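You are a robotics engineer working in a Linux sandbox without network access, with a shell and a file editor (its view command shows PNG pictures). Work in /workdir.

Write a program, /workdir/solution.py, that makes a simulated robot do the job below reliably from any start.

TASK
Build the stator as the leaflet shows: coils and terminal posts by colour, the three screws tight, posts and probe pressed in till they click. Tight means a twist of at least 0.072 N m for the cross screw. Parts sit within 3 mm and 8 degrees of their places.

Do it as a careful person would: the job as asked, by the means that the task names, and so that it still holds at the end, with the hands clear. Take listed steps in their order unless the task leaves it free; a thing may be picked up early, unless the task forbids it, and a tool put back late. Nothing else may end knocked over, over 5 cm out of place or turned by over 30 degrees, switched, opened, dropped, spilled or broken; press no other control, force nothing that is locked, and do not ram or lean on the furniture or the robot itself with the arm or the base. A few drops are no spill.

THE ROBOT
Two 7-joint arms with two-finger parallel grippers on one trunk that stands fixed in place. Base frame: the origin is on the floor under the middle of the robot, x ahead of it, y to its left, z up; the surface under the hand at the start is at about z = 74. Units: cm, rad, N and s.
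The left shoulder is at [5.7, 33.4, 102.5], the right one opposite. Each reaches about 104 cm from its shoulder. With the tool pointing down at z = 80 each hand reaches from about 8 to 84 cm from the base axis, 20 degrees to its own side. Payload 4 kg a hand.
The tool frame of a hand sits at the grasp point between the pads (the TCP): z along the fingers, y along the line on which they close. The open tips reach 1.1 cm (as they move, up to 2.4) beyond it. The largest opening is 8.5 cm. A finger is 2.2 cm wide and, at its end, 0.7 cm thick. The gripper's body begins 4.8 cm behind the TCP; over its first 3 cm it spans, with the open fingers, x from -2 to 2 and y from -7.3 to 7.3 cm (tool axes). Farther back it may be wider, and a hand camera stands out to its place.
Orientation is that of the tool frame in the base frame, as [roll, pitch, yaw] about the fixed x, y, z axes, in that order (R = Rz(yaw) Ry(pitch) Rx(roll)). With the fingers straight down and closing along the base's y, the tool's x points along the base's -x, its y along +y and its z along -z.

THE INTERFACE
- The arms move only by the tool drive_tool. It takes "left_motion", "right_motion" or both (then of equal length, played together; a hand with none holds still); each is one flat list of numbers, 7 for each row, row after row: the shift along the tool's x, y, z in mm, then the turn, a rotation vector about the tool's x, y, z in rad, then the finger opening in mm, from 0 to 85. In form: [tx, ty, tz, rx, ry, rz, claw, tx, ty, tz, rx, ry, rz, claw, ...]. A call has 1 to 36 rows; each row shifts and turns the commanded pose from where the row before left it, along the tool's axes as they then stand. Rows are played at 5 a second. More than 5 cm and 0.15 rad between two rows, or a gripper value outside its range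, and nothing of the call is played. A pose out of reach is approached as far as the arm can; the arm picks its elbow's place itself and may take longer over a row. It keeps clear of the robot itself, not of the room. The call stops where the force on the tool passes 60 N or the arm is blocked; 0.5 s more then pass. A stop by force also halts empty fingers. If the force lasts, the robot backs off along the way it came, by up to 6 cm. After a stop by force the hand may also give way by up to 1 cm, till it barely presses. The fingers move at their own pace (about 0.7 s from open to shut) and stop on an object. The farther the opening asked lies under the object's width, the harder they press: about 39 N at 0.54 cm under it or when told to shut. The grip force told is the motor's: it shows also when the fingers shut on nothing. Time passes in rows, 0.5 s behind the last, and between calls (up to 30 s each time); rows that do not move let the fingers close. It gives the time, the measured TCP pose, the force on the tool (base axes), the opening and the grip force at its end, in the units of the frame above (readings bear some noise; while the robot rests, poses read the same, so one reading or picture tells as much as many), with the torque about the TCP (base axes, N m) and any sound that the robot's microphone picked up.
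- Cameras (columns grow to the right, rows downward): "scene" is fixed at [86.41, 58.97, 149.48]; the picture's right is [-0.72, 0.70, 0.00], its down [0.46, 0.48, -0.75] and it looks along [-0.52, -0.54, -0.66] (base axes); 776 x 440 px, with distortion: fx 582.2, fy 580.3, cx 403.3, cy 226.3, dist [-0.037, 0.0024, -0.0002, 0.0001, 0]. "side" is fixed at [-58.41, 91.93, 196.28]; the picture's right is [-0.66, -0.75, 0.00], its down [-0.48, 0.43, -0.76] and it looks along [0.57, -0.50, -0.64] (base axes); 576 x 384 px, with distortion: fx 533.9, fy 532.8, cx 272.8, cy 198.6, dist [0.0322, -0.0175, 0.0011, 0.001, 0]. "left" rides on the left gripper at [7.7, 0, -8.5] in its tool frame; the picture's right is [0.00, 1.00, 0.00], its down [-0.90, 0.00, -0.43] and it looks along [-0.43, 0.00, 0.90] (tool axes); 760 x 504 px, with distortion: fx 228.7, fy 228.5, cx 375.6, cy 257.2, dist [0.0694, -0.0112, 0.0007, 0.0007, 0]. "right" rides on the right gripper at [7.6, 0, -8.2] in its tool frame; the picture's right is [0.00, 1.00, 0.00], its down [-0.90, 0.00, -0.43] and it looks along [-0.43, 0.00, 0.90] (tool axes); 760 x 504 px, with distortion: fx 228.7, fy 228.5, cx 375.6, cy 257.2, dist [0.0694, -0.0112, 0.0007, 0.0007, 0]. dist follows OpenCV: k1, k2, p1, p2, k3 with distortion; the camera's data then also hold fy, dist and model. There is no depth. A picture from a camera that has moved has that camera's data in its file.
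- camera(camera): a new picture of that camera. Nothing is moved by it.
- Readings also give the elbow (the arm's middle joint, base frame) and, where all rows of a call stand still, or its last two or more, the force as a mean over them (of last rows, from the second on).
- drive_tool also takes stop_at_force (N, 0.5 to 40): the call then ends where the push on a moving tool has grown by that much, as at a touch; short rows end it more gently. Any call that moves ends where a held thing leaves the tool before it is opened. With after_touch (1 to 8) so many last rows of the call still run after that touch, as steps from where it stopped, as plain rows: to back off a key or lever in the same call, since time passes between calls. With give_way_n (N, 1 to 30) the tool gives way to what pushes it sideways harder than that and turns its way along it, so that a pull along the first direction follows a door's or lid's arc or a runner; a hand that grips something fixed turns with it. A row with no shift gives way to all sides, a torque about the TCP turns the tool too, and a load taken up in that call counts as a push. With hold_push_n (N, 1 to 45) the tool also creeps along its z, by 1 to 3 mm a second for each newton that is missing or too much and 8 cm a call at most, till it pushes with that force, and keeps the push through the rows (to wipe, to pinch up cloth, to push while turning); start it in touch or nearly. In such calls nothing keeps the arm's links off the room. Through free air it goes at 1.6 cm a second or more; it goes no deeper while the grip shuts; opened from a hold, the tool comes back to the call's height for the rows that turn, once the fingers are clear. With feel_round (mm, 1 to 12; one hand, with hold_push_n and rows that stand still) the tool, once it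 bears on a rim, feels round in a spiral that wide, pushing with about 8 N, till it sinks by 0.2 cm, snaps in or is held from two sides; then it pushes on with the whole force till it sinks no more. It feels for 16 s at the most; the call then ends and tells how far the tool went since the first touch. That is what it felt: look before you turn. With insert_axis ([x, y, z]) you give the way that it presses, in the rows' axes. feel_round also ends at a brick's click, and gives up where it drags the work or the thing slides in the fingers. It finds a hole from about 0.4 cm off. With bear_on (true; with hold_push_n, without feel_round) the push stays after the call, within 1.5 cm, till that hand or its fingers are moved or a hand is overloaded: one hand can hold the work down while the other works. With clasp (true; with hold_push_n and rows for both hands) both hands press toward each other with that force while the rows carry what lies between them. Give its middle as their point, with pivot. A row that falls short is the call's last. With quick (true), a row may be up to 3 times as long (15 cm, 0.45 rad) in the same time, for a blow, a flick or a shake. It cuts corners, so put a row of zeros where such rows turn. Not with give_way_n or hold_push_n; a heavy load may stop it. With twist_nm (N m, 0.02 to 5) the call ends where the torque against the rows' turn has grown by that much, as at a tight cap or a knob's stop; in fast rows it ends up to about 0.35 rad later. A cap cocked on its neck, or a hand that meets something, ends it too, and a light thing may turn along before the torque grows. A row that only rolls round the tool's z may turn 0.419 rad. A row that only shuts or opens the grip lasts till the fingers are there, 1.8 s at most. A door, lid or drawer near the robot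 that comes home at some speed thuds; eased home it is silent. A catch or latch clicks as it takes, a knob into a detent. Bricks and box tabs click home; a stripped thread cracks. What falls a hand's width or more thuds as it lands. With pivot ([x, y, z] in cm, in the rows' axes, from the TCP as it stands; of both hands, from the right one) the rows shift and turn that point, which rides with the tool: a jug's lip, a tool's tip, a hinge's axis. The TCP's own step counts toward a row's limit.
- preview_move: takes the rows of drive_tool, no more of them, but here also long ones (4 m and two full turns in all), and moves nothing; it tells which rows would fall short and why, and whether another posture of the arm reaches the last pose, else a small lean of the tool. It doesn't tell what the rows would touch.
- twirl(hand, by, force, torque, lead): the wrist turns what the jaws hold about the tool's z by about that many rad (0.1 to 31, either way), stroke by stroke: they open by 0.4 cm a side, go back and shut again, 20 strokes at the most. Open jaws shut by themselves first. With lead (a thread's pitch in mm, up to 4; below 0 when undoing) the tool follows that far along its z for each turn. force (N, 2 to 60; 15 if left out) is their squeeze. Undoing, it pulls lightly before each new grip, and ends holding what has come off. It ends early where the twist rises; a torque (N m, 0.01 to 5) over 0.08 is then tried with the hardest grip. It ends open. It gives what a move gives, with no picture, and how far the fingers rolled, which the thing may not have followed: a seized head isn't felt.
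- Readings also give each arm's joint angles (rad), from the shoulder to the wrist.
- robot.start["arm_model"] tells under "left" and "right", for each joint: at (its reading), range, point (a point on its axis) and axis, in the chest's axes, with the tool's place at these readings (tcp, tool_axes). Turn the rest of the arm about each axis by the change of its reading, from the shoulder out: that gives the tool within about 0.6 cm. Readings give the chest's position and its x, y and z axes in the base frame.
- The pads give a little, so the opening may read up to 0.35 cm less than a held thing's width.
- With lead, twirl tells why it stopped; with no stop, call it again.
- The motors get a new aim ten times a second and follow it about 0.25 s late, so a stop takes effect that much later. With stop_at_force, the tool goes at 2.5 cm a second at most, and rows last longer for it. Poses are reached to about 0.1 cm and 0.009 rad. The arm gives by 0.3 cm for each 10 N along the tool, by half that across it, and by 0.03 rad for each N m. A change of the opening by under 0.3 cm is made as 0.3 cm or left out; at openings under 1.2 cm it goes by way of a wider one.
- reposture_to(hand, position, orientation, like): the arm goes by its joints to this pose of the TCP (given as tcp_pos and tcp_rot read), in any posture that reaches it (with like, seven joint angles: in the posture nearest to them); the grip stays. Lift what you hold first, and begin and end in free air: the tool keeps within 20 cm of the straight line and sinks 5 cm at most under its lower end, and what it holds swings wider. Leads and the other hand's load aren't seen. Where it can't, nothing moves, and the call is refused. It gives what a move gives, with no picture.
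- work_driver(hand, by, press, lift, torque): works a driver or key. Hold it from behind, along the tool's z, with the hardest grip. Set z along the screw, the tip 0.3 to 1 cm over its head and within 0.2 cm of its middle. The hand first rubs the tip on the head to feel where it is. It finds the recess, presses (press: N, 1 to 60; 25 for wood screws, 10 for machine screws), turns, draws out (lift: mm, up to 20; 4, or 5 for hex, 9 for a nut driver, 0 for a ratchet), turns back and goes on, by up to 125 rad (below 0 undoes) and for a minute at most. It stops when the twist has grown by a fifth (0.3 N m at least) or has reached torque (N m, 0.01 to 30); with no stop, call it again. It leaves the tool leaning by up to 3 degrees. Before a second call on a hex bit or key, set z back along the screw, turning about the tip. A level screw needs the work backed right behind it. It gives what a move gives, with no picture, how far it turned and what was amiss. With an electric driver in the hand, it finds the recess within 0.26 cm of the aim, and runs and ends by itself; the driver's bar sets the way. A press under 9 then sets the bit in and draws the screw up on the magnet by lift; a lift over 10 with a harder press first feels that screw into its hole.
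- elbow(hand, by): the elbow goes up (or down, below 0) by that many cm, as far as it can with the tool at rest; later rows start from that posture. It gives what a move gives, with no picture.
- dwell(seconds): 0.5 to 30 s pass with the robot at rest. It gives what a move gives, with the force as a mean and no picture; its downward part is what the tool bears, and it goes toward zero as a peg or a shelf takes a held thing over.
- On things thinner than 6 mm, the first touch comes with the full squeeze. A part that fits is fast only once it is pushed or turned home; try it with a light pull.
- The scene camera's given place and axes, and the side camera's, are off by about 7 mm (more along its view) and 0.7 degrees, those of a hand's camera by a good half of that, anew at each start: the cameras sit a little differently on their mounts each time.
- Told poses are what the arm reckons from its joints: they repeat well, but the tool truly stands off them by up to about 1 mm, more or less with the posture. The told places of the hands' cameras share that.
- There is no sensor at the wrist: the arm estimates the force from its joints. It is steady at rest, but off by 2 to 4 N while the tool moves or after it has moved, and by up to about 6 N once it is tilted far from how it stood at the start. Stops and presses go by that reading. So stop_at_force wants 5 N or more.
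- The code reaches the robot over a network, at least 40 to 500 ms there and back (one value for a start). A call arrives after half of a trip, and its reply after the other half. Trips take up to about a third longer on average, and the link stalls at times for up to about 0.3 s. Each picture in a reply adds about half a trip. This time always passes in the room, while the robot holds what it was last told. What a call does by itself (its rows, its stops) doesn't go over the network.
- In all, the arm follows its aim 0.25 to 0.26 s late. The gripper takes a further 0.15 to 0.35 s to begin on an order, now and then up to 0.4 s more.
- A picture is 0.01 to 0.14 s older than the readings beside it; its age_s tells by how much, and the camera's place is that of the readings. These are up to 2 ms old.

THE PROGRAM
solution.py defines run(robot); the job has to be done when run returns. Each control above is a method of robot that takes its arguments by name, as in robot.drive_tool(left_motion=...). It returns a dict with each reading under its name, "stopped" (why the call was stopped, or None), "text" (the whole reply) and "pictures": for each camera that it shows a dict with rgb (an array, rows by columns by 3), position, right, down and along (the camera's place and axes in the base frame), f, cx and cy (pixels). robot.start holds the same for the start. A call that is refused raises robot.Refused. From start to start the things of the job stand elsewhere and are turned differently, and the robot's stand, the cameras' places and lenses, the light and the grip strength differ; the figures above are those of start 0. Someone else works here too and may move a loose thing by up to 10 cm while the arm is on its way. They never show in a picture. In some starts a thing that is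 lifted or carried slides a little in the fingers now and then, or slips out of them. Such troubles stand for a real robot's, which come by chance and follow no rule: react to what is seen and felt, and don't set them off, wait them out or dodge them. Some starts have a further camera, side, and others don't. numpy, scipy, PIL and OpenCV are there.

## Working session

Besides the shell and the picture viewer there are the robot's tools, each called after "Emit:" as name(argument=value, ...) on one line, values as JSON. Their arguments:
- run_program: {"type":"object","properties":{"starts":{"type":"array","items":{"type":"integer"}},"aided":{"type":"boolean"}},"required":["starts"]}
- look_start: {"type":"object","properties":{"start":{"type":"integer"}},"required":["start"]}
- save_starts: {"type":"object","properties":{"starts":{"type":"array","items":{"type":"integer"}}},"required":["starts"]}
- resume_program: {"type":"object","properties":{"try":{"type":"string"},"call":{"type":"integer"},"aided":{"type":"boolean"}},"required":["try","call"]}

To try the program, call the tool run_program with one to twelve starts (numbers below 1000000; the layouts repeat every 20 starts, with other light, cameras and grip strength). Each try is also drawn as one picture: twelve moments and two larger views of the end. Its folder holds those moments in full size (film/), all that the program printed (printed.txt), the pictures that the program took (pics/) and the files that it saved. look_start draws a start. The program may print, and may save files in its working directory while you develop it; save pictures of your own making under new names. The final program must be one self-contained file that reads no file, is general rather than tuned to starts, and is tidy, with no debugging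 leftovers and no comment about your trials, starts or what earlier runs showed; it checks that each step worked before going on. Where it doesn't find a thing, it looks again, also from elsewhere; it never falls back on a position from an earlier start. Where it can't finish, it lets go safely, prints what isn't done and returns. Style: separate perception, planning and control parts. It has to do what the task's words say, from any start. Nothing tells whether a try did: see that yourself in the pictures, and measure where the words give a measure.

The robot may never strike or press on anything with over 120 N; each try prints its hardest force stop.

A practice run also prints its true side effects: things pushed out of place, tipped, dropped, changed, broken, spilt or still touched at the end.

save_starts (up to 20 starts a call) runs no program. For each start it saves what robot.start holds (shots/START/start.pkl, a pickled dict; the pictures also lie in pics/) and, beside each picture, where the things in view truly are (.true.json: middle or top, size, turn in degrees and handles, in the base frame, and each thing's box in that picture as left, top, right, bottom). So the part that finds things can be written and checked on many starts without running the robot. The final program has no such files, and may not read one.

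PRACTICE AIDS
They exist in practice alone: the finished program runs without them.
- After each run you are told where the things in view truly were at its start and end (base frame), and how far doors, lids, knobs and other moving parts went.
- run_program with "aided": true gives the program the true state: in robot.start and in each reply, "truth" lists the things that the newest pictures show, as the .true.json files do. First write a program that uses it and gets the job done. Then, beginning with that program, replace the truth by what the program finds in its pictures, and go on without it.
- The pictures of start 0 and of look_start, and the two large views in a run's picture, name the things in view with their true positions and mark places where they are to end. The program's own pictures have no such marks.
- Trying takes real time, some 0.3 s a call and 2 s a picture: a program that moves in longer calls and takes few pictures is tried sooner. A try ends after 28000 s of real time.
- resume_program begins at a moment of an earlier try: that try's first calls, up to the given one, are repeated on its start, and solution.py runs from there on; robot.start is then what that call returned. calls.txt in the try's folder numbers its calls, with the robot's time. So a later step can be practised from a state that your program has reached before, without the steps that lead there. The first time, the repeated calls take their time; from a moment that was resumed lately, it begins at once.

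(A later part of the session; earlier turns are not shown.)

```bash
cd /workdir; ls; wc -l src/*; cat dev/ed57.py | head -400
```

```text
dev
log.txt
pics
runs
shots
solution.py
src
start0
tmp
   262 src/10_common.py
   366 src/20_views.py
   300 src/22_shapes.py
   598 src/24_scene.py
   266 src/30_planning.py
   284 src/32_tasks.py
   247 src/40_control.py
   155 src/42_lookout.py
   264 src/44_handler.py
   360 src/50_job.py
  3102 total
from ed import sub
sub('src/24_scene.py',
('''        return self.pose[2, 2] > 0.8

''','''        return self.pose[2, 2] > 0.8 and self.kind is not SCREWDRIVER

'''),
('''def best_of(fits):
''','''def slanted_drivers(view):
    """Poses for the driver at all slants, with its collar and cap on two yellow patches that have dark between."""
    yellow = cv2.morphologyEx((view.material("yellow") * view.clear > 127).astype(np.uint8), cv2.MORPH_OPEN,
                              np.ones((7, 7)))
    collar, cap = (np.mean(section[:2]) for section in DRIVER.sections if section[3] == "yellow")
    for patches in itertools.permutations(cv2.connectedComponentsWithStats(yellow)[3][1:], 2):
        if view.shows("dark", np.linspace(*patches, 9)[3:6]).mean() > 0.7:
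            first, last = unit(view.rays(patches))
            for slant in rad(np.arange(-70, 71, 7)):
                axis = np.cos(slant) * unit(last - first) + np.sin(slant) * unit(last + first)
                depth = np.linalg.lstsq(np.c_[-first, last], (cap - collar) * axis, rcond=None)[0][0]
                yield along(axis, view.eye + depth * first - collar * axis)


def best_of(fits):
'''),
('''        perched = self.on_rack(view, kind) if kind.is_small and kind in self.strays and self.loose(RACK) else []
''','''        perched = []
        if kind.peg and kind in self.strays:
            perched = self.propped_driver(view) if kind is SCREWDRIVER else self.on_rack(view, kind)
'''),
('''        """The pegs of a kind that lie on top of the rack."""
''','''        """The pegs of a kind that lie on top of the rack."""
        if not self.loose(RACK):
            return []
'''),
('''    def is_perched(self, thing):
        """Whether a thing lies on top of the rack."""
        return thing.kind.is_small and not thing.stands and thing.middle[2] > self.bench + RACK_TOP
''','''    def propped_driver(self, view):
        """The driver, if it leans on something or lies on top of it."""
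        props = self.solids(kinds=(HOUSING, RACK, LEAFLET))

        def is_borne(pose, slack):
            balls = place_balls(pose, SCREWDRIVER.balls)[0]
            return (balls[:, 2].min() > self.bench - slack
                    and (room_from(props, balls[:, :3]) - balls[:, 3]).min() < slack)

        fits = [fit([view], driver_outline, pose, [1, 1, 1, 0.1, 0.1, 0], (6, 4, 3, 2, 1.5), pose @ shift(z=14))
                for pose in [*slanted_drivers(view), *(known.pose for known in self.loose(SCREWDRIVER))]
                if is_borne(pose, 2.5)]
        things = [Thing(SCREWDRIVER, found.pose, 0.35 + 0.65 * found.share) for found in fits
                  if found.share > 0.53 and found is best_of(fits) and is_borne(found.pose, 1.2)]
        return [thing for thing in things if self.is_perched(thing)]

    def is_perched(self, thing):
        """Whether a peg lies on top of the rack, or the driver has an end up in the air."""
        if thing.kind is SCREWDRIVER:
            return apply(thing.pose, [0 * UP, DRIVER.length * UP])[:, 2].max() > self.bench + 3.3
        return thing.kind.is_small and not thing.stands and thing.middle[2] > self.bench + RACK_TOP
'''))
sub('src/32_tasks.py',
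('''def middle_grasps(thing, shoulder):
    """Wide grasps across a small peg's middle that take it however it comes to lie between the pads."""
    peg = thing.kind.peg
    return [replace(grasp, slack=0.75, lengthwise=True)
            for grasp in low_grasps(thing, below(thing, peg.length / 2), [peg.middle], 1.3, 2.7, shoulder, LEANS)]
''','''def perch_grasps(thing, shoulder):
    """Wide grasps across a peg that doesn't lie on the bench, whose pose is known less well."""
    peg = thing.kind.peg
    if thing.kind.is_small:
        return [replace(grasp, slack=0.75, lengthwise=True)
                for grasp in low_grasps(thing, below(thing, peg.length / 2), [peg.middle], 1.3, 2.7, shoulder, LEANS)]
    square, grasps = inverse(thing.pose) @ along(thing.pose[:3, 2], thing.pose[:3, 3]), []
    for station, pitch, flip in itertools.product((peg.waist, 15.0, 17.5, 8.0), rad([0, -15, 15, -30, 30]), (0, np.pi)):
        width = peg.width(station - PAD_HALF_WIDTH, station + PAD_HALF_WIDTH)
        tool = square @ shift(z=station) @ turn(y=pitch - np.pi / 2) @ turn(z=flip) @ shift(z=1.3 - fingertip(width))
        grasps.append(Grasp(tool, width, width + 2.4, abs(pitch) + 0.3 * abs(station - peg.waist), slack=0.4))
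    return grasps
'''))
sub('src/44_handler.py',
("middle_grasps if","perch_grasps if"),
('''        self.scene.take_out(thing)
        arm.rise(CARRY)
''','''        self.scene.take_out(thing)
        arm.rise(HOVER if thing.kind is SCREWDRIVER and self.scene.is_perched(thing) else CARRY)
'''))
sub('src/40_control.py',
('''    def over_bare_bench(self, arm, tip, costs):
        """Holds a tip, given in the tool frame, over one free spot after another, and yields each.
''','''    def over_bare_bench(self, arm, tip, height, costs):
        """Holds a tip, given in the tool frame, at a height over one free spot after another, and yields each.
'''),
("spot, tip, arm.gap, CARRY)","spot, tip, arm.gap, height)"),
("                self.go_over(stance, CARRY)\n                yield","                self.go_over(stance, height)\n                yield"))
sub('src/42_lookout.py',
("over_bare_bench(arm, tip, lambda","over_bare_bench(arm, tip, CARRY, lambda"))
sub('src/50_job.py',
("over_bare_bench(arm, arm.load.pose[:3, 3], costs)","over_bare_bench(arm, arm.load.pose[:3, 3], 2 * CARRY, costs)"),
('''        """Holds the driver's tip just over a screw's head. Tells whether the way there was free."""''',
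'''        """Holds the driver's tip just over a screw's head. Gives False if it has slid out so far that it touches."""'''),
('''["stopped"]:
            arm.rise(2)
            return False
''','''["stopped"]:
            arm.load.pose = shift(z=arm.held.pose[2, 3] - self.head_of(hole)[2]) @ arm.load.pose
            arm.rise(3)
            return False
'''),
('''        for count in range(12):
            if count % 2 == 0:
                self.gauge_driver(arm)
            if self.set_driver_on(arm, hole) and self.drive_screw(arm, hole):
                proofs += 1
                if proofs == 2 or self.turned[hole] > 0.6 * THREAD_TURN:
                    return
''','''        for _ in range(6):
            self.gauge_driver(arm)
            for _ in range(2):
                if not self.set_driver_on(arm, hole):
                    break
                if self.drive_screw(arm, hole):
                    proofs += 1
                    if proofs == 2 or self.turned[hole] > 0.6 * THREAD_TURN:
                        return
'''))
```

```bash
cd /workdir; cat dev/t87.py; cat src/32_tasks.py
```

```text
from t70 import *
run='/workdir/runs/056_start81'
job=job_from(81,run+'/cp_399.pkl'); sc=job.scene; sc.strays.add(SCREWDRIVER)
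for k in [56,57,58,59,61]+list(range(63,130)):
    v=saved_view(run,k); t=time.time(); ts=sc.sight(v,SCREWDRIVER)
    if ts: print(k,f'{time.time()-t:.1f}s',*[f'| {"P" if sc.is_perched(x) else "-"} {x.score:.2f} {x.pose[:3,3].round(1)} {apply(x.pose,20.4*UP).round(1)}' for x in ts])
v=saved_view(run,69); sc.take_in([v],[SCREWDRIVER]); d=sc.loose(SCREWDRIVER)[0]
t=time.time(); plan=job.handler.plan_transfer([d],job.handler.spare_poses(d,restings(d.kind,False)[0])); print(time.time()-t)
tool=d.pose@plan.grasp.tool; print(plan.arm.name,plan.cost,plan.grasp.width,tool)


HOVER, CARRY, BACK_OFF = 8.0, 3.0, 5.0
# How far a hand may lean, and by how much that is turned aside from the way to its shoulder.
LEANS = rad([(0, 0), (7, 0), (13, 0), (20, 0), (27, 0), (10, 75), (10, -75), (20, 75), (20, -75)])


@dataclass
class Grasp:
    """The tool's pose in a part's frame once shut on it, the part's width there, and the opening before.

    A low grasp has its fingertips so near the bench that they first feel for it; then it may sidle towards the part.
    Slack is doubt about the width. For a lengthwise grasp it doesn't matter which end is which.
    Fingers that shut on nothing try again, deeper by the reserve.
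    """
    tool: np.ndarray
    width: float
    opening: float
    cost: float = 0.0
    low: bool = False
    slack: float = 0.0
    sidle: float = 0.0
    lengthwise: bool = False
    reserve: float = 0.0


def radial_grasps(angle, inner, outer, tips, leans=(0,)):
    """Grasps from above across a curved part, between two radii."""
    width = outer - inner
    return [Grasp(turn(z=angle) @ upright(inner + width / 2, 0, tips, yaw) @ turn(y=lean) @ frame(DOWN)
                  @ shift(z=-fingertip(width)), width, width + 1.1, 8 * abs(lean))
            for yaw in (-np.pi / 2, np.pi / 2) for lean in leans]


COIL_GRASPS = radial_grasps(0, COIL_OUTER - COIL_WIDTH, COIL_OUTER, COIL_GRIP, rad([0, -9, 9]))
RING_GRASPS = [grasp for angle in rad([0, 68, 112, 180, 235, 305])
               for grasp in radial_grasps(angle, np.sqrt(RING_INNER ** 2 - PAD_HALF_WIDTH ** 2), RING_OUTER, 0.15)]


def low_grasps(thing, ground, held, width, opening, toward, leans):
    """Grasps with the fingertips down at the bench; the hand leans toward a point, for more reach or room.

    Ground is a frame on the bench between the pads, which must reach past the held points of the thing.
    """
    centre, held = ground[:3, 3], apply(thing.pose, held)
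    corners = [(x * PAD_HALF_WIDTH, y * (opening / 2 + PAD_THICKNESS), fingertip(opening))
               for x in (-1, 1) for y in (-1, 1)]
    grasps = []
    for flip, (lean, aside) in itertools.product((0, np.pi), leans):
        tool = ground @ turn(z=flip) @ frame(DOWN) @ shift(z=-fingertip(width))
        tool = leaned(tool, np.r_[centre[:2], held[:, 2].max()], apply(about(centre, turn(z=aside)), toward), lean)
        tool = raised(tool, centre[2] + 0.08 - apply(tool, corners)[:, 2].min())
        depth = fingertip(width) - apply(inverse(tool), held)[:, 2].max()
        if depth > 0.15:
            grasps.append(Grasp(inverse(thing.pose) @ tool, width, opening, 4 * lean + ramp(depth, 0.4, 0), True))
    return grasps


def below(thing, station):
    """A frame on the bench below a height on a lying peg, with x towards its head."""
    return thing.pose @ inverse(thing.kind.rest) @ shift(x=station - thing.kind.peg.length / 2)


def footing(thing):
    """The height of what a lying peg or coil rests on."""
    if thing.kind.peg:
        return below(thing, 0)[2, 3]
    return apply(thing.pose, np.r_[COIL_CORNERS, COIL_CORNERS + COIL_TOP * UP])[:, 2].min()


def cross_grasps(thing, station, play, shoulder, leans):
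    """Grasps across a lying peg, with the pads' middle at a height on it."""
    peg = thing.kind.peg
    low, high, radius, _ = max((section for section in peg.sections
                                if section[0] < station + 0.8 and section[1] > station - 0.8), key=lambda s: s[2])
    if peg.width(station - PAD_HALF_WIDTH - 0.1, station + PAD_HALF_WIDTH + 0.1) > 2 * radius + 0.2:
        return []
    held = np.clip(station + 0.7 * (peg is SCREW), low, high)
    return low_grasps(thing, below(thing, station), [held * UP], 2 * radius, 2 * radius + play, shoulder, leans)


def toppled_grasps(thing, shoulder):
    """Grasps across a coil that has fallen over. A hand that leans toward the pin can stand it up again."""
    held = [(COIL_MIDDLE[0], 0, 2.8)]
    middle, corners = apply(thing.pose, held[0]), apply(thing.pose, COIL_CORNERS + 2.8 * UP)
    ground = upright(*middle[:2], footing(thing), np.arctan2(thing.pose[1, 2], thing.pose[0, 2]))
    sides = apply(inverse(ground), corners)[:, 1]
    ground = ground @ shift(y=(sides.min() + sides.max()) / 2)
    ways = ((apply(ground, (50, 0, 0)), rad([(15, 0), (25, 0), (35, 0), (45, 0)])), (shoulder, LEANS))
    return [replace(grasp, cost=0.3 * grasp.cost, slack=0.4) for toward, leans in ways
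            for grasp in low_grasps(thing, ground, held, 3.45, 5.5, toward, leans)]


def perch_grasps(thing, shoulder):
    """Wide grasps across a peg that doesn't lie on the bench, whose pose is known less well."""
    peg = thing.kind.peg
    if thing.kind.is_small:
        return [replace(grasp, slack=0.75, lengthwise=True)
                for grasp in low_grasps(thing, below(thing, peg.length / 2), [peg.middle], 1.3, 2.7, shoulder, LEANS)]
    square, grasps = inverse(thing.pose) @ along(thing.pose[:3, 2], thing.pose[:3, 3]), []
    for station, pitch, flip in itertools.product((peg.waist, 15.0, 17.5, 8.0), rad([0, -15, 15, -30, 30]), (0, np.pi)):
        width = peg.width(station - PAD_HALF_WIDTH, station + PAD_HALF_WIDTH)
        tool = square @ shift(z=station) @ turn(y=pitch - np.pi / 2) @ turn(z=flip) @ shift(z=1.3 - fingertip(width))
        grasps.append(Grasp(tool, width, width + 2.4, abs(pitch) + 0.3 * abs(station - peg.waist), slack=0.4))
    return grasps


def waist_grasps(thing, shoulder):
    """Grasps of a lying peg that leave its head free for the other hand."""
    peg = thing.kind.peg
    return cross_grasps(thing, peg.waist, 1.1, shoulder, LEANS[:1] if peg is SCREW else LEANS[:2])


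def head_grasp(peg, lean):
    """The grasp from beyond a peg's head. A leaning hand holds it nearer the pads' lower corner."""
    width = peg.width(peg.neck, peg.neck + PAD_LENGTH)
    tool = shift(z=peg.neck) @ turn(y=lean) @ frame(DOWN) @ shift(np.clip(2 * lean, -0.5, 0.5), 0, -fingertip(width))
    return Grasp(tool, width, width + 1.3, 8 * abs(lean), reserve=0.25)


def spun(grasp, count=12):
    """A grasp of a peg, from all sides."""
    return [replace(grasp, tool=turn(z=yaw) @ grasp.tool) for yaw in np.arange(count) * 2 * np.pi / count]


def any_grasps(thing, shoulder):
    """All the ways to take a thing up as it lies or stands."""
    peg = thing.kind.peg
    if thing.kind is RING:
        return RING_GRASPS
    if not peg:
        return COIL_GRASPS if thing.stands else toppled_grasps(thing, shoulder)
    if thing.stands:
        return [grasp for lean in rad([0, -10, 10, -20, 20]) for grasp in spun(head_grasp(peg, lean))]
    if peg is DRIVER:
        return [replace(grasp, cost=grasp.cost + 0.25 * abs(station - peg.waist))
                for station in (peg.waist, 16.6, 8.8, 6.0, 3.2)
                for grasp in cross_grasps(thing, station, 1.3, shoulder, LEANS)]
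    return [grasp for station in np.arange(-0.3, peg.length + 0.5, 0.45)
            for grasp in cross_grasps(thing, station, 0.8, shoulder, LEANS)]


def end_grasps(thing, shoulder):
    """Grasps from end to end, for a peg or coil that lies along something. They may be askew and off the middle."""
    if thing.stands or thing.kind is SCREWDRIVER:
        return []
    peg = thing.kind.peg
    ends = np.array([0 * UP, peg.length * UP] if peg else [(COIL_MIDDLE[0], 0, z) for z in (0, 5.7)])
    first, last = apply(thing.pose, ends)
    middle = upright(*(first + last)[:2] / 2, footing(thing), np.arctan2(*(last - first)[1::-1]) + np.pi / 2)
    length, doubt, grasps = ends[1, 2], 0 if peg else 0.5, []
    for skew, side in itertools.product((0, -0.3, 0.3, -0.6, 0.6), (0, -0.6, 0.6, -1.3, 1.3)):
        width = length * np.cos(skew) + (0.5 if peg else 2.0) * abs(skew)
        grasps += [replace(grasp, cost=grasp.cost + 1 + abs(side) + 2 * abs(skew), slack=doubt + 0.4 * abs(skew),
                           sidle=0.7 * abs(side), lengthwise=True)
                   for grasp in low_grasps(thing, middle @ turn(z=skew) @ shift(x=side), ends, width,
                                           min(width + 1.3 + doubt, WIDEST), shoulder, LEANS[:5])]
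    return grasps


def restings(kind, by_head):
    """How a thing may be left on the bench, best first, with its middle over the origin and the bench at zero.

    A peg that is held by its head is left aslant on its tip, to lie down.
    """
    poses = [shift(z=0.1) @ turn(y=0.3)] if by_head else [guise.rest for guise in (kind, *kind.toppled)]
    return [shift(*apply(pose, kind.middle) * [-1, -1, 0]) @ pose for pose in poses]


@dataclass
class Transfer:
    """A way for an arm to take a thing up, with the posture above it; then perhaps a goal and its posture."""
    cost: float
    arm: object
    thing: Thing
    grasp: Grasp
    first: np.ndarray
    goal: int = None
    last: np.ndarray = None


def plan_picks(arm, planner, thing, grasps):
    """The ways for an arm to take a thing up, best first. Those like one that was tried in vain come late."""
    tools = [thing.pose @ grasp.tool for grasp in grasps if not thing.defies_grip]
    postures, costs = planner.descents(tools, [grasp.opening for grasp in grasps], HOVER)
    costs += [sum(1.0 * all(np.less(apart(tool, vain), (1.5, 0.4))) for vain in thing.tried[1:]) for tool in tools]
    return sorted((Transfer(cost + grasp.cost, arm, thing, grasp, posture)
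                   for grasp, posture, cost in zip(grasps, postures, costs) if np.isfinite(cost)),
                  key=lambda pick: pick.cost)


def plan_placing(picks, planner, goals):
    """The best of the picks that can be brought to one of some goals, or None."""
    pairs = list(itertools.product(picks, range(len(goals))))
    postures, costs = planner.descents([goals[k] @ pick.grasp.tool for pick, k in pairs],
                                       [pick.grasp.width + 0.5 for pick, _ in pairs], HOVER)
    return cheapest(replace(pick, cost=pick.cost + cost + 0.04 * np.abs(posture - pick.first).sum(), goal=k,
                            last=posture) for (pick, k), posture, cost in zip(pairs, postures, costs))


def cheapest(plans):
    return min((plan for plan in plans if plan and np.isfinite(plan.cost)), key=lambda plan: plan.cost, default=None)


@dataclass
class Stance:
    """A pose of the tool, and the posture in which the arm comes to it or above it."""
    cost: float
    arm: object
    tool: np.ndarray
    posture: np.ndarray


def plan_stance(arm, planner, tools, gap, height, costs=0.0):
    """The best of some poses for the tool to come down to from a height."""
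    postures, more = planner.descents(tools, [gap] * len(tools), height)
    best = np.argmin(more + costs)
    return Stance((more + costs)[best], arm, tools[best], postures[best])


def plan_poke(arm, planner, point, tip, gap, height, heading=0.0):
    """The best way to bring a tip, given in the tool frame, down on a point, leaning as little as can be."""
    for lean in rad(np.r_[0:17:2, 22, 28]):
        tools = [leaned(upright(*point, yaw) @ frame(DOWN) @ shift(*-tip), point, planner.kinematics.shoulder, lean)
                 for yaw in heading + np.arange(12) * np.pi / 6]
        stance = plan_stance(arm, planner, tools, gap, height, 30 * lean)
        if np.isfinite(stance.cost):
            break
    return stance


def viewpoints(arm, planner, target, depth):
    """For each of twelve yaws, the best stance to look down on a point from."""
    leans = np.array([0, 0.25, 0.5])
    poses = [leaned(upright(*target, yaw) @ frame(DOWN) @ shift(-4, 0, -depth), target, planner.kinematics.shoulder,
                    lean) for yaw in np.arange(12) * np.pi / 6 for lean in leans]
    postures, costs = planner.postures(poses)
    costs = np.where(planner.hand_room(poses, 4.0) > 2.5, costs, np.inf).reshape(12, -1) + 2 * leans
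    return [Stance(costs.flat[k], arm, poses[k], postures[k]) for k in np.arange(12) * len(leans) + costs.argmin(1)]


def views_all_round(stances, roll):
    """Up to three of twelve viewpoints whose yaws differ widely, in the order of least turning from a roll."""
    triples = [[stance for stance in (stances[(first + k * apart_by) % 12] for k in range(3))
                if np.isfinite(stance.cost)] for first in range(12) for apart_by in (3, 4)]

    def cost(triple):
        rolls = [stance.posture[6] for stance in triple]
        return sum(stance.cost - 3 for stance in triple) + 0.05 * (max(rolls, default=0) - min(rolls, default=0))

    return sorted(min(triples, key=cost), key=lambda stance: -stance.posture[6] * np.sign(roll))


@dataclass
class Meeting:
    """Where a peg stands upright between a level hand at its waist and a hand at its head."""
    pose: np.ndarray
    waist: Grasp
    level: Stance
    above: Stance


def plan_meeting(giver, level, taker, above, kind, waist, head, spots):
    """Plans a handover over one of some (x, y, z, cost), given both arms with their planners and grasps."""
    facing = turn(z=-np.arctan2(waist.tool[1, 2], waist.tool[0, 2]))
    height = (facing @ waist.tool)[2, 3]
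    poses = np.array([upright(x, y, z - height, heading) for x, y, z, _ in spots
                      for heading in np.arange(16) * np.pi / 8])
    tools, extra = poses @ facing @ waist.tool, np.repeat(np.array(spots)[:, 3], 16)
    inward = -tools[:, 1, 2] * np.sign(level.kinematics.shoulder[1])
    roomy = np.flatnonzero((inward > 0.6) & (level.hand_room(tools, waist.opening) > 2.5)
                           & (level.surroundings.clearance(place_balls(poses, kind.balls)) > 2.5))
    postures, costs = level.stroke_costs([[tools[k], tools[k] @ shift(z=-BACK_OFF)] for k in roomy])
    costs += extra[roomy] + 0.6 * ramp(postures[:, 5], 0.9, 0.3)
    for index in np.argsort(costs)[:np.isfinite(costs).sum()]:
        pose, stance = poses[roomy[index]], Stance(costs[index], giver, tools[roomy[index]], postures[index])
        balls = np.r_[level.kinematics.links(stance.posture)[0] + [0, 0, 0, 4],
                      place_balls(stance.tool, hand_balls(waist.width))[0]]
        beside = Planner(above.kinematics, above.joints, above.surroundings.with_balls(balls))
        heads = [pose @ turn(z=side * np.pi / 2) @ head.tool for side in (-1, 1)]
        other = plan_stance(taker, beside, heads, head.opening, HOVER)
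        if np.isfinite(other.cost):
            return Meeting(pose @ facing, waist, stance, other)
    return None
```

```bash
cd /workdir; cat src/44_handler.py; cat src/30_planning.py
```

```text
class Handler:
    """Takes things up, passes them from hand to hand and sets them down."""

    def __init__(self, lookout):
        self.lookout, self.mover, self.rig, self.scene = lookout, lookout.mover, lookout.rig, lookout.scene
        self.homes, self.meeting = {}, None

    def plan_transfer(self, things, goals, into=None):
        """The best way to bring one of some things to one of some goals, by either arm, or None."""
        plans = []
        for arm, thing in itertools.product(self.rig.arms, things):
            planner, shoulder = self.mover.planner(arm, thing), arm.kinematics.shoulder
            grasps = perch_grasps if self.scene.is_perched(thing) else any_grasps
            picks = (plan_picks(arm, planner, thing, grasps(thing, shoulder))
                     or plan_picks(arm, planner, thing, end_grasps(thing, shoulder)))
            plans.append(plan_placing(picks[:12], self.mover.planner(arm, into or thing), goals))
        return self.mover.handiest(plans)

    def spare_poses(self, thing, rest):
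        """Poses for a thing on free bench, where both arms reach well and have room."""
        spots = self.scene.free_spots(4)
        reach = np.max([distance(spots, arm.kinematics.shoulder) for arm in self.rig.arms], 0)
        costs = (3 * ramp(np.abs(reach - 52), 6, 30) + ramp(room_from(self.scene.solids(), spots + 4 * UP), 14, 3)
                 + 0.5 * self.scene.risk(spots + HOVER * UP) + 0.01 * distance(spots, thing.middle))
        poses = np.array([upright(*spot, yaw) @ rest for spot in spots[np.argsort(costs)[::3]]
                          for yaw in np.arange(6) * np.pi / 3])
        return poses[self.scene.has_room(thing.kind, poses)][:30]

    def pick(self, plan):
        """Takes a thing up. Gives False, with the hand empty, if it isn't as planned or isn't gripped."""
        arm, thing, grasp = plan.arm, plan.thing, plan.grasp
        planned = thing.pose @ grasp.tool
        arm.grip(grasp.opening)
        self.mover.send(arm, raised(planned, HOVER), plan.first)
        if not self.lookout.confirm(arm.look(), thing):
            note("NOT THERE", thing.kind.name, thing.middle)
            return False
        if grasp.lengthwise and apart(planned, thing.pose @ grasp.tool)[1] > np.pi / 2:
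            thing.pose = about(thing.middle, turn(z=np.pi)) @ thing.pose
        tool = thing.pose @ grasp.tool
        length, angle = apart(planned, tool)
        note("pick", thing.kind.name, arm.name, thing.middle, round(thing.score, 2), np.round([length, angle, grasp.width, grasp.cost], 2), len(thing.tried))
        as_planned = (length < 2 and angle < (0.8 if grasp.lengthwise else 0.3)
                      and plan_picks(arm, self.mover.planner(arm, thing), thing, [grasp]))
        thing.tried += (tool,)
        if not as_planned:
            return False
        self.homes.setdefault(thing.kind, thing.pose)
        if not self.take(arm, thing, grasp):
            return False
        self.scene.take_out(thing)
        arm.rise(HOVER if thing.kind is SCREWDRIVER and self.scene.is_perched(thing) else CARRY)
        return True

    def take(self, arm, thing, grasp):
        """Goes down to a thing from above it and grips it, or else goes up again. Tells which."""
        tool = thing.pose @ grasp.tool
        arm.glide(raised(tool, HOVER - 1))
        if grasp.low:
            arm.glide(tool @ shift(z=-4.5), 1.5)
            height = arm.touch(tool, 0.8, -0.7, -tool[:3, 2])
            if grasp.sidle and height < 0.35:
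                way = unit(tool[:3, 0] * [1, 1, 0]) * np.sign(apply(inverse(grasp.tool), thing.kind.middle)[0])
                arm.glide(shift(*grasp.sidle * way) @ arm.pose, 0.1, stop_at_force=6)
        else:
            if not arm.glide(tool, 1.0, stop_at_force=9)["stopped"]:
                arm.settle(tool)
            height = arm.pose[2, 3] - tool[2, 3]
        offset = (inverse(tool) @ arm.pose)[:3, 3] * [1, 0, not grasp.low]
        gripped = height < 0.35 and arm.close_on(grasp)
        note("gripped", gripped, round(height, 2), arm.gap, arm.force)
        if not gripped:
            arm.grip(grasp.opening)
            arm.glide(tool @ shift(z=-4.5), 1.5)
            arm.glide(raised(tool, HOVER))
            return False
        arm.load = Thing(thing.kind, shift(*-offset) @ inverse(grasp.tool))
        return True

    @staticmethod
    def let_go(arm, play):
        arm.load = None
        arm.grip(arm.gap + play)

    def put_down(self, arm, poses):
        """Sets the load down on the bench in the best of some poses. Tells whether any is in reach."""
        tools = [arm.tool_for(pose) for pose in poses]
        stance = tools and plan_stance(arm, self.mover.planner(arm), tools, arm.gap + 1, CARRY)
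        if not stance or not np.isfinite(stance.cost):
            return False
        self.mover.go_over(stance, CARRY)
        height = arm.touch(stance.tool, 1.2, -0.6)
        note("put down", round(height, 2), arm.held.middle)
        if height > 2.2:
            arm.rise(HOVER - height)
            raise Setback(f"something is in the way of the {arm.load.kind.name}")
        thing, by_head = Thing(arm.load.kind, stance.tool @ arm.load.pose, views=4), arm.holds_head
        self.let_go(arm, 1.1)
        arm.glide(arm.pose @ shift(z=-3), 1.5)
        arm.glide(raised(stance.tool, HOVER))
        if by_head or height > 0.9:
            self.lookout.follow(thing)
        else:
            self.scene.things.append(thing)
        return True

    def set_aside(self, arm):
        """Lays the load down on free bench."""
        if arm.load.kind is SCREWDRIVER and arm.holds_head:
            arm = self.pass_back(arm)
        for rest in restings(arm.load.kind, arm.holds_head):
            if self.put_down(arm, self.spare_poses(arm.held, rest)):
                return
        raise Setback(f"there is no room for the {arm.load.kind.name}")

    def shed(self, arm):
        """Lowers the load as it is held, if possible over free bench, and lets go. Gives the thing."""
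        spots = self.scene.free_spots(5)
        with contextlib.suppress(Refusal):
            self.mover.skim(arm, spots[np.argsort(distance(spots, arm.held.middle))[:60:5]])
        arm.glide(raised(arm.pose, self.scene.bench - arm.pose[2, 3]), 0.5, stop_at_force=6)
        thing = arm.held
        self.let_go(arm, 1.5)
        arm.rise(HOVER)
        return thing

    def move(self, thing, poses):
        """Tries to move a thing to one of some poses on the bench. Tells whether a way for that is known."""
        plan = self.plan_transfer([thing], poses)
        if plan and self.pick(plan) and not self.put_down(plan.arm, poses):
            self.set_aside(plan.arm)
        return plan is not None

    def restage(self, things):
        """Moves one of some things to where both hands can get at it, standing a coil up if that can be done."""
        def moved(thing):
            rests = restings(thing.kind, thing.kind.peg and thing.stands)
            return any(self.move(thing, self.spare_poses(thing, rest)) for rest in rests)

        if not any(moved(thing) for thing in things):
            thing = things[self.lookout.inspections % len(things)]
            if self.lookout.inspect(thing) and not moved(thing):
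                thing.tried = ()
                if not (thing.kind.peg and thing.stands):
                    self.drag(thing)

    def drag(self, thing):
        """Draws a thing that can't be gripped where it lies into the open, with shut fingertips on top of it."""
        balls = place_balls(thing.pose, thing.kind.balls)[0]
        tops = balls[:, :3] + balls[:, 3:] * UP
        top, others = tops[tops[:, 2] > tops[:, 2].max() - 0.1].mean(0), self.scene.solids(thing)
        ways = circle(3.0, 36, 0)
        room = sum(np.minimum(room_from(others, balls[:, :3] + part * ways[:, None]).min(1), 5) for part in (0.4, 1))
        way = ways[np.argmax(room - 0.3 * self.scene.risk(top + ways) - 0.02 * np.linalg.norm(top + ways, axis=1))]
        stances = (self.mover.handiest(plan_poke(arm, self.mover.planner(arm, thing), top + part * way,
                                                 fingertip(0) * UP, 0, 4, np.arctan2(way[1], way[0]))
                                       for arm in self.rig.arms) for part in (0, 0.15, 0.25))
        stance = next(filter(None, stances), None)
        self.mover.go_over(stance, 4)
        arm = stance.arm
        arm.grip(0)
        height = arm.touch(stance.tool, 1.5, self.scene.bench - top[2] - 0.3)
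        if top[2] + height < self.scene.bench + RACK_TOP * self.scene.is_perched(thing) + 0.25:
            self.scene.marks.append(replace(thing))
        else:
            arm.glide(shift(*way - 0.1 * UP) @ arm.pose, 1.0)
        note("dragged", thing.kind.name, thing.middle, round(height, 2), way, arm.pose[:3, 3] - stance.tool[:3, 3], arm.force)
        arm.rise(HOVER)
        self.lookout.inspect(thing)

    def free_hands(self):
        """Draws the hands up out of whatever they were at, and empties them."""
        for arm in self.rig.arms:
            if arm.pose[2, 2] < -0.5 and arm.pose[2, 3] < 103:
                arm.rise(4)
        for arm in self.rig.arms:
            if arm.load:
                self.set_aside(arm)

    def take_by_head(self, kind, holds):
        """Gets a peg into a hand by one of some (arm, head grasp), and gives that arm.

        A lying peg is stood up by the other hand; one that lies awkwardly is first laid elsewhere.
        """
        if not holds:
            raise Setback(f"no hand reaches the place for the {kind.name}")
        bearable = min(head.cost for _, head in holds) + 3
        for _ in range(8):
            things = self.lookout.find_head(kind)
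            options = [(pick, head) for thing in things for arm, head in holds
                       for pick in self.plan_first_grip(thing, arm, head)[:1]]
            plan, head = min(options, key=lambda option: option[0].cost, default=(None, None))
            if not plan or plan.cost > bearable:
                self.restage(things)
                bearable = np.inf
            elif self.pick(plan):
                return plan.arm if plan.thing.stands else self.pass_on(plan.arm, head)
        raise Setback(f"the {kind.name} couldn't be picked up")

    def plan_first_grip(self, thing, arm, head):
        """The picks by which a peg can come into a head grasp of an arm."""
        if self.scene.is_perched(thing):
            return []
        if thing.stands:
            return plan_picks(arm, self.mover.planner(arm, thing), thing, spun(head))
        grasps = [replace(grasp, cost=grasp.cost + head.cost)
                  for grasp in waist_grasps(thing, arm.other.kinematics.shoulder)]
        return plan_picks(arm.other, self.mover.planner(arm.other, thing), thing, grasps)

    def meeting_spots(self):
        """Places in the air, each with its risk."""
        spots = np.array([(x, y, self.scene.bench + z) for x in (36, 44, 51, 58, 64) for y in (-22, -11, 0, 11, 22)
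                          for z in (9, 13.5, 16.5, 21)])
        return np.c_[spots, self.scene.risk(spots)]

    def pass_on(self, giver, head):
        """Stands a peg up and lets the other hand take it by the head. Gives that arm."""
        taker, kind = giver.other, giver.load.kind
        waist = Grasp(inverse(giver.load.pose), giver.gap, giver.gap + 1.4, slack=0.1)
        meeting = self.meeting = plan_meeting(giver, self.mover.planner(giver), taker, self.mover.planner(taker),
                                              kind, waist, head, self.meeting_spots())
        if not meeting:
            raise Setback("the hands find no place to meet")
        self.mover.go_over(meeting.level, 0)
        taker.grip(head.opening)
        self.mover.travel(taker, raised(meeting.above.tool, HOVER), meeting.above.posture)
        self.hand_over(giver, taker, head, giver.held.pose @ inverse(meeting.pose) @ meeting.above.tool)
        return taker

    def pass_back(self, giver):
        """Undoes the last handover, though the peg may have slid since. Gives the arm that then holds it."""
        taker, meeting = giver.other, self.meeting
        tool = giver.tool_for(meeting.pose)
        tool = raised(tool, max(meeting.above.tool[2, 3] - tool[2, 3], 0))
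        self.mover.go_over(replace(meeting.above, tool=tool), HOVER)
        self.mover.unhindered(giver.glide(tool, 1.0, stop_at_force=9))
        giver.settle(tool)
        taker.grip(meeting.waist.opening)
        waiting = meeting.level.tool @ shift(z=-BACK_OFF)
        self.mover.travel(taker, waiting, taker.kinematics.solve(waiting, meeting.level.posture)[0][0])
        self.hand_over(giver, taker, meeting.waist, meeting.level.tool)
        return taker

    def hand_over(self, giver, taker, grasp, tool):
        """The taker, which waits short of a tool pose, goes there and takes the giver's load by a grasp."""
        waiting = taker.pose
        taker.glide(tool @ shift(z=-BACK_OFF), 1.5)
        met = taker.glide(tool, 0.6, stop_at_force=7)["stopped"]
        if not met:
            taker.settle(tool)
        pose = inverse(taker.pose) @ giver.held.pose
        if apart(taker.pose, tool)[0] > 0.35 or not taker.close_on(grasp):
            note("HANDOVER FAILED", met, taker.gap)
            taker.grip(grasp.opening)
            taker.glide(waiting, 1.5)
            raise Setback("the handover failed")
        note("taker gap", taker.gap, bool(met), taker.force, giver.force)
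        pose[1, 3] = 0
        back_off = HOVER if giver.holds_head else BACK_OFF
        taker.load = Thing(giver.load.kind, pose)
        self.let_go(giver, 1.2)
        giver.glide(giver.pose @ shift(z=-back_off), 1.5)


# ======================================================================================
# Planning: what the arms can reach, what is in their way, and how to get there
# ======================================================================================

class Kinematics:
    """One arm's model. All methods work on many postures at once."""

    def __init__(self, model, chest):
        self.zero = np.array(model["at"])
        self.low, self.high = np.array(model["range"]).T + np.array([[0.1], [-0.1]])
        self.low[[3, 5]], self.high[0] = (0.22, 0.15), 1.22
        self.points = apply(chest, model["point"])
        self.axes = unit(np.array(model["axis"]) @ chest[:3, :3].T)
        tool_axes = Rotation.from_matrix(np.array(model["tool_axes"]).T).as_matrix()
        self.tool = chest @ frame(tool_axes, model["tcp"])
        self.shoulder = self.points[1]
        self.column = np.array([[*(self.shoulder - depth * UP), 5.5] for depth in (0, 8, 16, 24)])

    def forward(self, joints):
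        """The joints' places and axes, and the tool's pose."""
        angles = np.atleast_2d(joints) - self.zero
        moved = np.tile(np.eye(4), (len(angles), 1, 1))
        points, axes = [], []
        for angle, point, axis in zip(angles.T, self.points, self.axes):
            points.append(moved[:, :3, :3] @ point + moved[:, :3, 3])
            axes.append(moved[:, :3, :3] @ axis)
            cross = np.cross(np.eye(3), axis)
            link = np.tile(np.eye(4), (len(angles), 1, 1))
            link[:, :3, :3] += (np.sin(angle)[:, None, None] * cross
                                + (1 - np.cos(angle))[:, None, None] * (cross @ cross))
            link[:, :3, 3] = point - link[:, :3, :3] @ point
            moved = moved @ link
        return np.stack(points, 1), np.stack(axes, 1), moved @ self.tool

    def solve(self, poses, seeds, rounds=30):
        """Postures near the seeds that reach the poses, and which of them do."""
        joints = np.clip(np.atleast_2d(seeds), self.low, self.high)
        poses = np.broadcast_to(poses, (len(joints), 4, 4))
        for count in range(rounds + 1):
            points, axes, tools = self.forward(joints)
            twist = Rotation.from_matrix(poses[:, :3, :3] @ tools[:, :3, :3].transpose(0, 2, 1))
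            error = np.c_[(poses[:, :3, 3] - tools[:, :3, 3]) / 30, twist.as_rotvec()]
            if count == rounds:
                return joints, np.linalg.norm(error, axis=1) < 0.002
            columns = np.concatenate([np.cross(axes, tools[:, None, :3, 3] - points) / 30, axes], 2)
            jacobian = columns.transpose(0, 2, 1)
            damping = 1e-4 + 0.05 * (error ** 2).sum(1)
            pseudo = columns @ np.linalg.inv(jacobian @ columns + damping[:, None, None] * np.eye(6))
            ease = -0.3 * self.strain(joints)[1] * (count < rounds - 8)
            change = ease + (pseudo @ (error - (jacobian @ ease[..., None])[..., 0])[..., None])[..., 0]
            change /= np.maximum(1, np.abs(change).max(1, keepdims=True) / 0.5)
            joints = np.clip(joints + change, self.low, self.high)

    def carry(self, places, seeds):
        """Postures that bring the tool to places with the wrist left as in the seeds, and which do."""
        joints, moving = np.array(seeds), [0, 1, 3]
        for _ in range(12):
            points, axes, tools = self.forward(joints)
            error = places - tools[:, :3, 3]
            columns = np.cross(axes, tools[:, None, :3, 3] - points)[:, moving]
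            system = columns @ columns.transpose(0, 2, 1) + 30 * np.eye(3)
            joints[:, moving] += np.clip(np.linalg.solve(system, columns @ error[..., None])[..., 0], -0.3, 0.3)
            joints = np.clip(joints, self.low, self.high)
        return joints, np.linalg.norm(error, axis=1) < 4

    def strain(self, joints):
        """How far the elbow is swung out and joints crowd their limits; also the gradient."""
        over = np.maximum(joints - self.high + 0.35, 0) - np.maximum(self.low + 0.35 - joints, 0)
        swing = joints * [0, 0, 1, 0, 0, 0, 0]
        return (2 * over ** 2 + 0.25 * swing ** 2).sum(-1), 4 * over + 0.5 * swing

    def seeds(self, pose):
        """Elbow-up postures that face the pose, with the wrist turned various ways."""
        wrist = apply(pose, [0, 0, -31]) - self.points[0]
        heading = np.clip(np.arctan2(wrist[1], wrist[0]) * np.sign(self.axes[0, 2]), -2, 2)
        rolls = (0,) if pose[2, 2] < -0.8 else (-1.7, 1.7)
        return np.array([[heading, 0.7, 0, 1.5, roll, 1.1, spin] for roll in rolls for spin in (-2, 0, 2)])

    def links(self, joints):
        """Balls (x, y, z, radius) along the upper arm and forearm."""
        points = self.forward(joints)[0]
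        centres = np.stack([points[:, a] + t * (points[:, b] - points[:, a])
                            for a, b in ((1, 3), (3, 5)) for t in np.linspace(0.2, 1, 5)], 1)
        return np.concatenate([centres, np.full(centres.shape[:2] + (1,), 5.5)], 2)


def hand_balls(gap):
    """Balls (x, y, z, radius) that cover the hand and wrist, in the tool frame."""
    tip, half, skin = fingertip(gap), gap / 2, PAD_THICKNESS / 2
    finger = [(x, half + skin, tip - z, skin)
              for x in np.linspace(-1, 1, 4) * (PAD_HALF_WIDTH - skin) for z in (skin, 1.0, 1.7, 2.4)]
    finger += [(0, half + 0.8, tip - 3.9, 1.3), (0, half + 1.5, tip - 5.4, 1.7),
               (0, 3.3 + gap / 4, -5.5, 2.0), (0, 4.0 + gap / 7, -8.0, 2.0), (0, 1.6, -7.0, 2.3),
               (7.8, 1.2, -9.0, 2.6)]
    wrist = [(0, 0, z, 4.8) for z in (-12, -16, -20, -25, -30)] + [(6, 0, -17, 3.5), (4.5, 0, -10.5, 2.4)]
    return np.r_[finger, np.array(finger) * [1, -1, 1, 1], wrist]


class Surroundings:
    """What an arm has to keep clear of: the bench, convex solids and the other arm's balls."""

    def __init__(self, bench, solids, balls):
        self.bench, self.solids, self.balls = bench, solids, balls

    def with_balls(self, balls):
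        return Surroundings(self.bench, self.solids, np.r_[self.balls, balls])

    def clearance(self, balls):
        """The least room that each set of balls has."""
        centres, radii = balls[..., :3], balls[..., 3]
        room = room_from(self.solids, centres)
        if len(self.balls):
            squares = ((centres ** 2).sum(-1)[..., None] - 2 * centres @ self.balls[:, :3].T
                       + (self.balls[:, :3] ** 2).sum(-1))
            room = np.minimum(room, (np.sqrt(np.maximum(squares, 0)) - self.balls[:, 3]).min(-1))
        above = centres[..., 2] - self.bench + np.where(radii < 0.5, 1.0, 0.0)
        return (np.minimum(room, above) - radii).min(-1)


class Planner:
    """Finds postures and routes for one arm, as it stands, in given surroundings."""

    def __init__(self, kinematics, joints, surroundings):
        self.kinematics, self.joints, self.surroundings = kinematics, joints, surroundings

    def hand_room(self, poses, gap):
        return self.surroundings.clearance(place_balls(poses, hand_balls(gap)))

    def arm_is_clear(self, joints):
        return (self.surroundings.clearance(self.kinematics.links(joints)) > 2) & (np.abs(joints[:, 2]) < 1.6)

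    def postures(self, poses):
        """The easiest posture for each pose and its cost, which is infinite out of reach."""
        arm = self.kinematics
        best, costs = np.tile(self.joints, (len(poses), 1)), np.full(len(poses), np.inf)
        near = [k for k, pose in enumerate(poses)
                if np.linalg.norm(apply(pose, [0, 0, -31]) - arm.shoulder) < 73.6]
        if not near:
            return best, costs
        seeds = [np.r_[arm.seeds(poses[k]), [self.joints]] for k in near]
        owners = np.repeat(near, [len(group) for group in seeds])
        joints, reached = arm.solve(np.array(poses)[owners], np.concatenate(seeds))
        reached &= self.arm_is_clear(joints)
        cost = arm.strain(joints)[0] + 0.04 * np.abs(joints - self.joints).sum(1)
        for owner, posture, value in zip(owners[reached], joints[reached], cost[reached]):
            if value < costs[owner]:
                best[owner], costs[owner] = posture, value
        return best, costs

    def stroke_costs(self, strokes):
        """Postures and costs for strokes: lists of poses, passed in line from the first on."""
        if not len(strokes):
            return np.zeros((0, 7)), np.zeros(0)
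        strokes = np.array(strokes)
        postures, costs = self.postures(strokes[:, 0])
        alive = np.flatnonzero(np.isfinite(costs))
        joints = postures[alive]
        for poses in strokes[alive, 1:].transpose(1, 0, 2, 3) if len(alive) else ():
            joints, reached = self.kinematics.solve(poses, joints, 14)
            costs[alive] += np.where(reached & self.arm_is_clear(joints), self.kinematics.strain(joints)[0], np.inf)
        return postures, costs

    def descents(self, tools, gaps, height):
        """Postures at a height above tool poses, and what it costs to go down from there."""
        room = np.array([self.hand_room(tool, gap)[0] for tool, gap in zip(tools, gaps)])
        postures, costs = np.tile(self.joints, (len(tools), 1)), np.full(len(tools), np.inf)
        free = np.flatnonzero(room > 0.03)
        postures[free], costs[free] = self.stroke_costs([[raised(tools[k], height), tools[k]] for k in free])
        return postures, costs + 0.8 * ramp(room, 1.2, 0)

    def way_is_clear(self, joints, tools, balls, margin):
        """Whether a way keeps its margin, or at least as much room as there is at its ends."""
        room = self.surroundings.clearance(np.concatenate(
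            [place_balls(tools, balls), self.kinematics.links(joints)], 1))
        gone = [np.linalg.norm(tools[:, :3, 3] - end[:3, 3], axis=1) for end in tools[[0, -1]]]
        wanted = np.minimum(room[0] + 0.2 * gone[0], room[-1] + 0.2 * gone[1]) - 0.2
        return bool((room >= np.minimum(margin, wanted)).all())

    def hop_is_clear(self, first, last, balls, margin):
        """Whether the arm may go by its joints from one posture to another."""
        count = int(8 + 12 * np.abs(last - first).max())
        joints = np.linspace(first, last, count)
        tools = self.kinematics.forward(joints)[2]
        path = tools[:, :3, 3]
        return (np.linalg.norm(path - np.linspace(path[0], path[-1], count), axis=1).max() < 16
                and path[:, 2].min() > path[[0, -1], 2].min() - 3.5
                and self.way_is_clear(joints, tools, balls, margin))

    def line_is_clear(self, first, last, balls, margin):
        """Whether the tool may go straight from one pose to another."""
        length, angle = apart(first, last)
        tools, joints = [first] + between(first, last, int(max(length / 2.5, angle / 0.15)) + 1), [self.joints]
        for tool in tools[1:]:
            posture, reached = self.kinematics.solve(tool, joints[-1], 8)
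            if not reached[0]:
                return False
            joints.append(posture[0])
        return self.way_is_clear(np.array(joints), np.array(tools), balls, margin)

    def detours(self, goal):
        """Postures between the present one and the goal, higher up or to the side."""
        arm = self.kinematics
        ends = arm.forward([self.joints, goal])[2][:, :3, 3]
        outward = np.array([0, np.sign(arm.shoulder[1]), 0])
        places, seeds = [], []
        for t in np.linspace(0, 1, 7):
            place = ends[0] + t * (ends[1] - ends[0])
            back = unit((arm.shoulder - place) * [1, 1, 0])
            for lift, draw, side in ((0, 0, 0), (3, 0, 0), (1, 9, 0), (1, -9, 0), (1, -17, 0), (7, 0, 0), (13, 0, 0),
                                     (8, 8, 0), (10, 0, 16), (22, 0, 0), (22, 14, 0), (22, -12, 0)):
                places.append(place + lift * UP + draw * back + side * outward)
                seeds.append(self.joints + t * (goal - self.joints))
        seeds = np.array(seeds)
        seeds[:, 5] = np.maximum(seeds[:, 5], 0.7)
        stops, reached = arm.carry(np.array(places), seeds)
        return stops[reached]

    def lanes(self, goal):
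        """Postures all along the way and beside it, with the tool as high and as turned as at either end."""
        seeds = np.array([self.joints, goal])
        tools = self.kinematics.forward(seeds)[2]
        ends = tools[:, :3, 3]
        spots = ends[0] + grid(*[np.arange(-96, 97, 8.0)] * 2, 0)
        spots = np.r_[ends, spots[distance(spots[:, None], np.linspace(*ends, 12)).min(1) < 17]]
        stops = [(frame(tool[:3, :3], (*spot[:2], z)), seed) for tool, seed in zip(tools, seeds) if tool[2, 2] < -0.6
                 for z in np.unique(ends[:, 2].round(1)) for spot in spots]
        if not stops:
            return seeds[:0]
        postures, reached = self.kinematics.solve(*map(np.array, zip(*stops)), 20)
        return postures[reached & self.arm_is_clear(postures)]

    def hop_costs(self, nodes, risk):
        """What hops between postures cost: their time, or with a load their time and length weighed by risk."""
        times = 2.8 * np.abs(nodes[:, None] - nodes).max(2)
        if not risk:
            return 1.1 + times
        costs, places = np.zeros_like(times), self.kinematics.forward(nodes)[2][:, :3, 3]
        for k, node in enumerate(nodes):
            joints = node + np.array([1, 3, 5])[:, None, None] / 6 * (nodes[k:] - node)
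            risks = risk(self.kinematics.forward(joints.reshape(-1, 7))[2]).reshape(3, -1).mean(0)
            lengths = np.linalg.norm(places[k:] - places[k], axis=1)
            costs[k:, k] = costs[k, k:] = 0.3 + (0.2 + times[k, k:] + 0.12 * lengths) * (0.15 + risks)
        return costs

    def route(self, goal, balls, margin, risk=None):
        """Postures that lead to the goal posture by clear hops, or None. Hops are tested as they come in question."""
        stops = np.r_[self.detours(goal), self.lanes(goal)] if risk else self.detours(goal)
        room = self.surroundings.clearance(place_balls(self.kinematics.forward(np.r_[[goal], stops])[2], balls))
        nodes = np.r_[[self.joints, goal], stops[room[1:] > margin]]
        costs, clear = self.hop_costs(nodes, risk), {}
        for _ in range(400 if risk else 1500):
            following, path = dijkstra(costs, indices=1, return_predecessors=True)[1], [0]
            if following[0] < 0:
                break
            while path[-1] != 1:
                path.append(following[path[-1]])
            for hop in sorted(zip(path, path[1:]), key=min):
                clear[hop] = hop in clear or self.hop_is_clear(*nodes[list(hop)], balls, margin)
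                if not clear[hop]:
                    costs[hop] = costs[hop[::-1]] = np.inf
                    break
            else:
                return nodes[path[1:]]
        return self.route(goal, balls, margin) if risk else None
```

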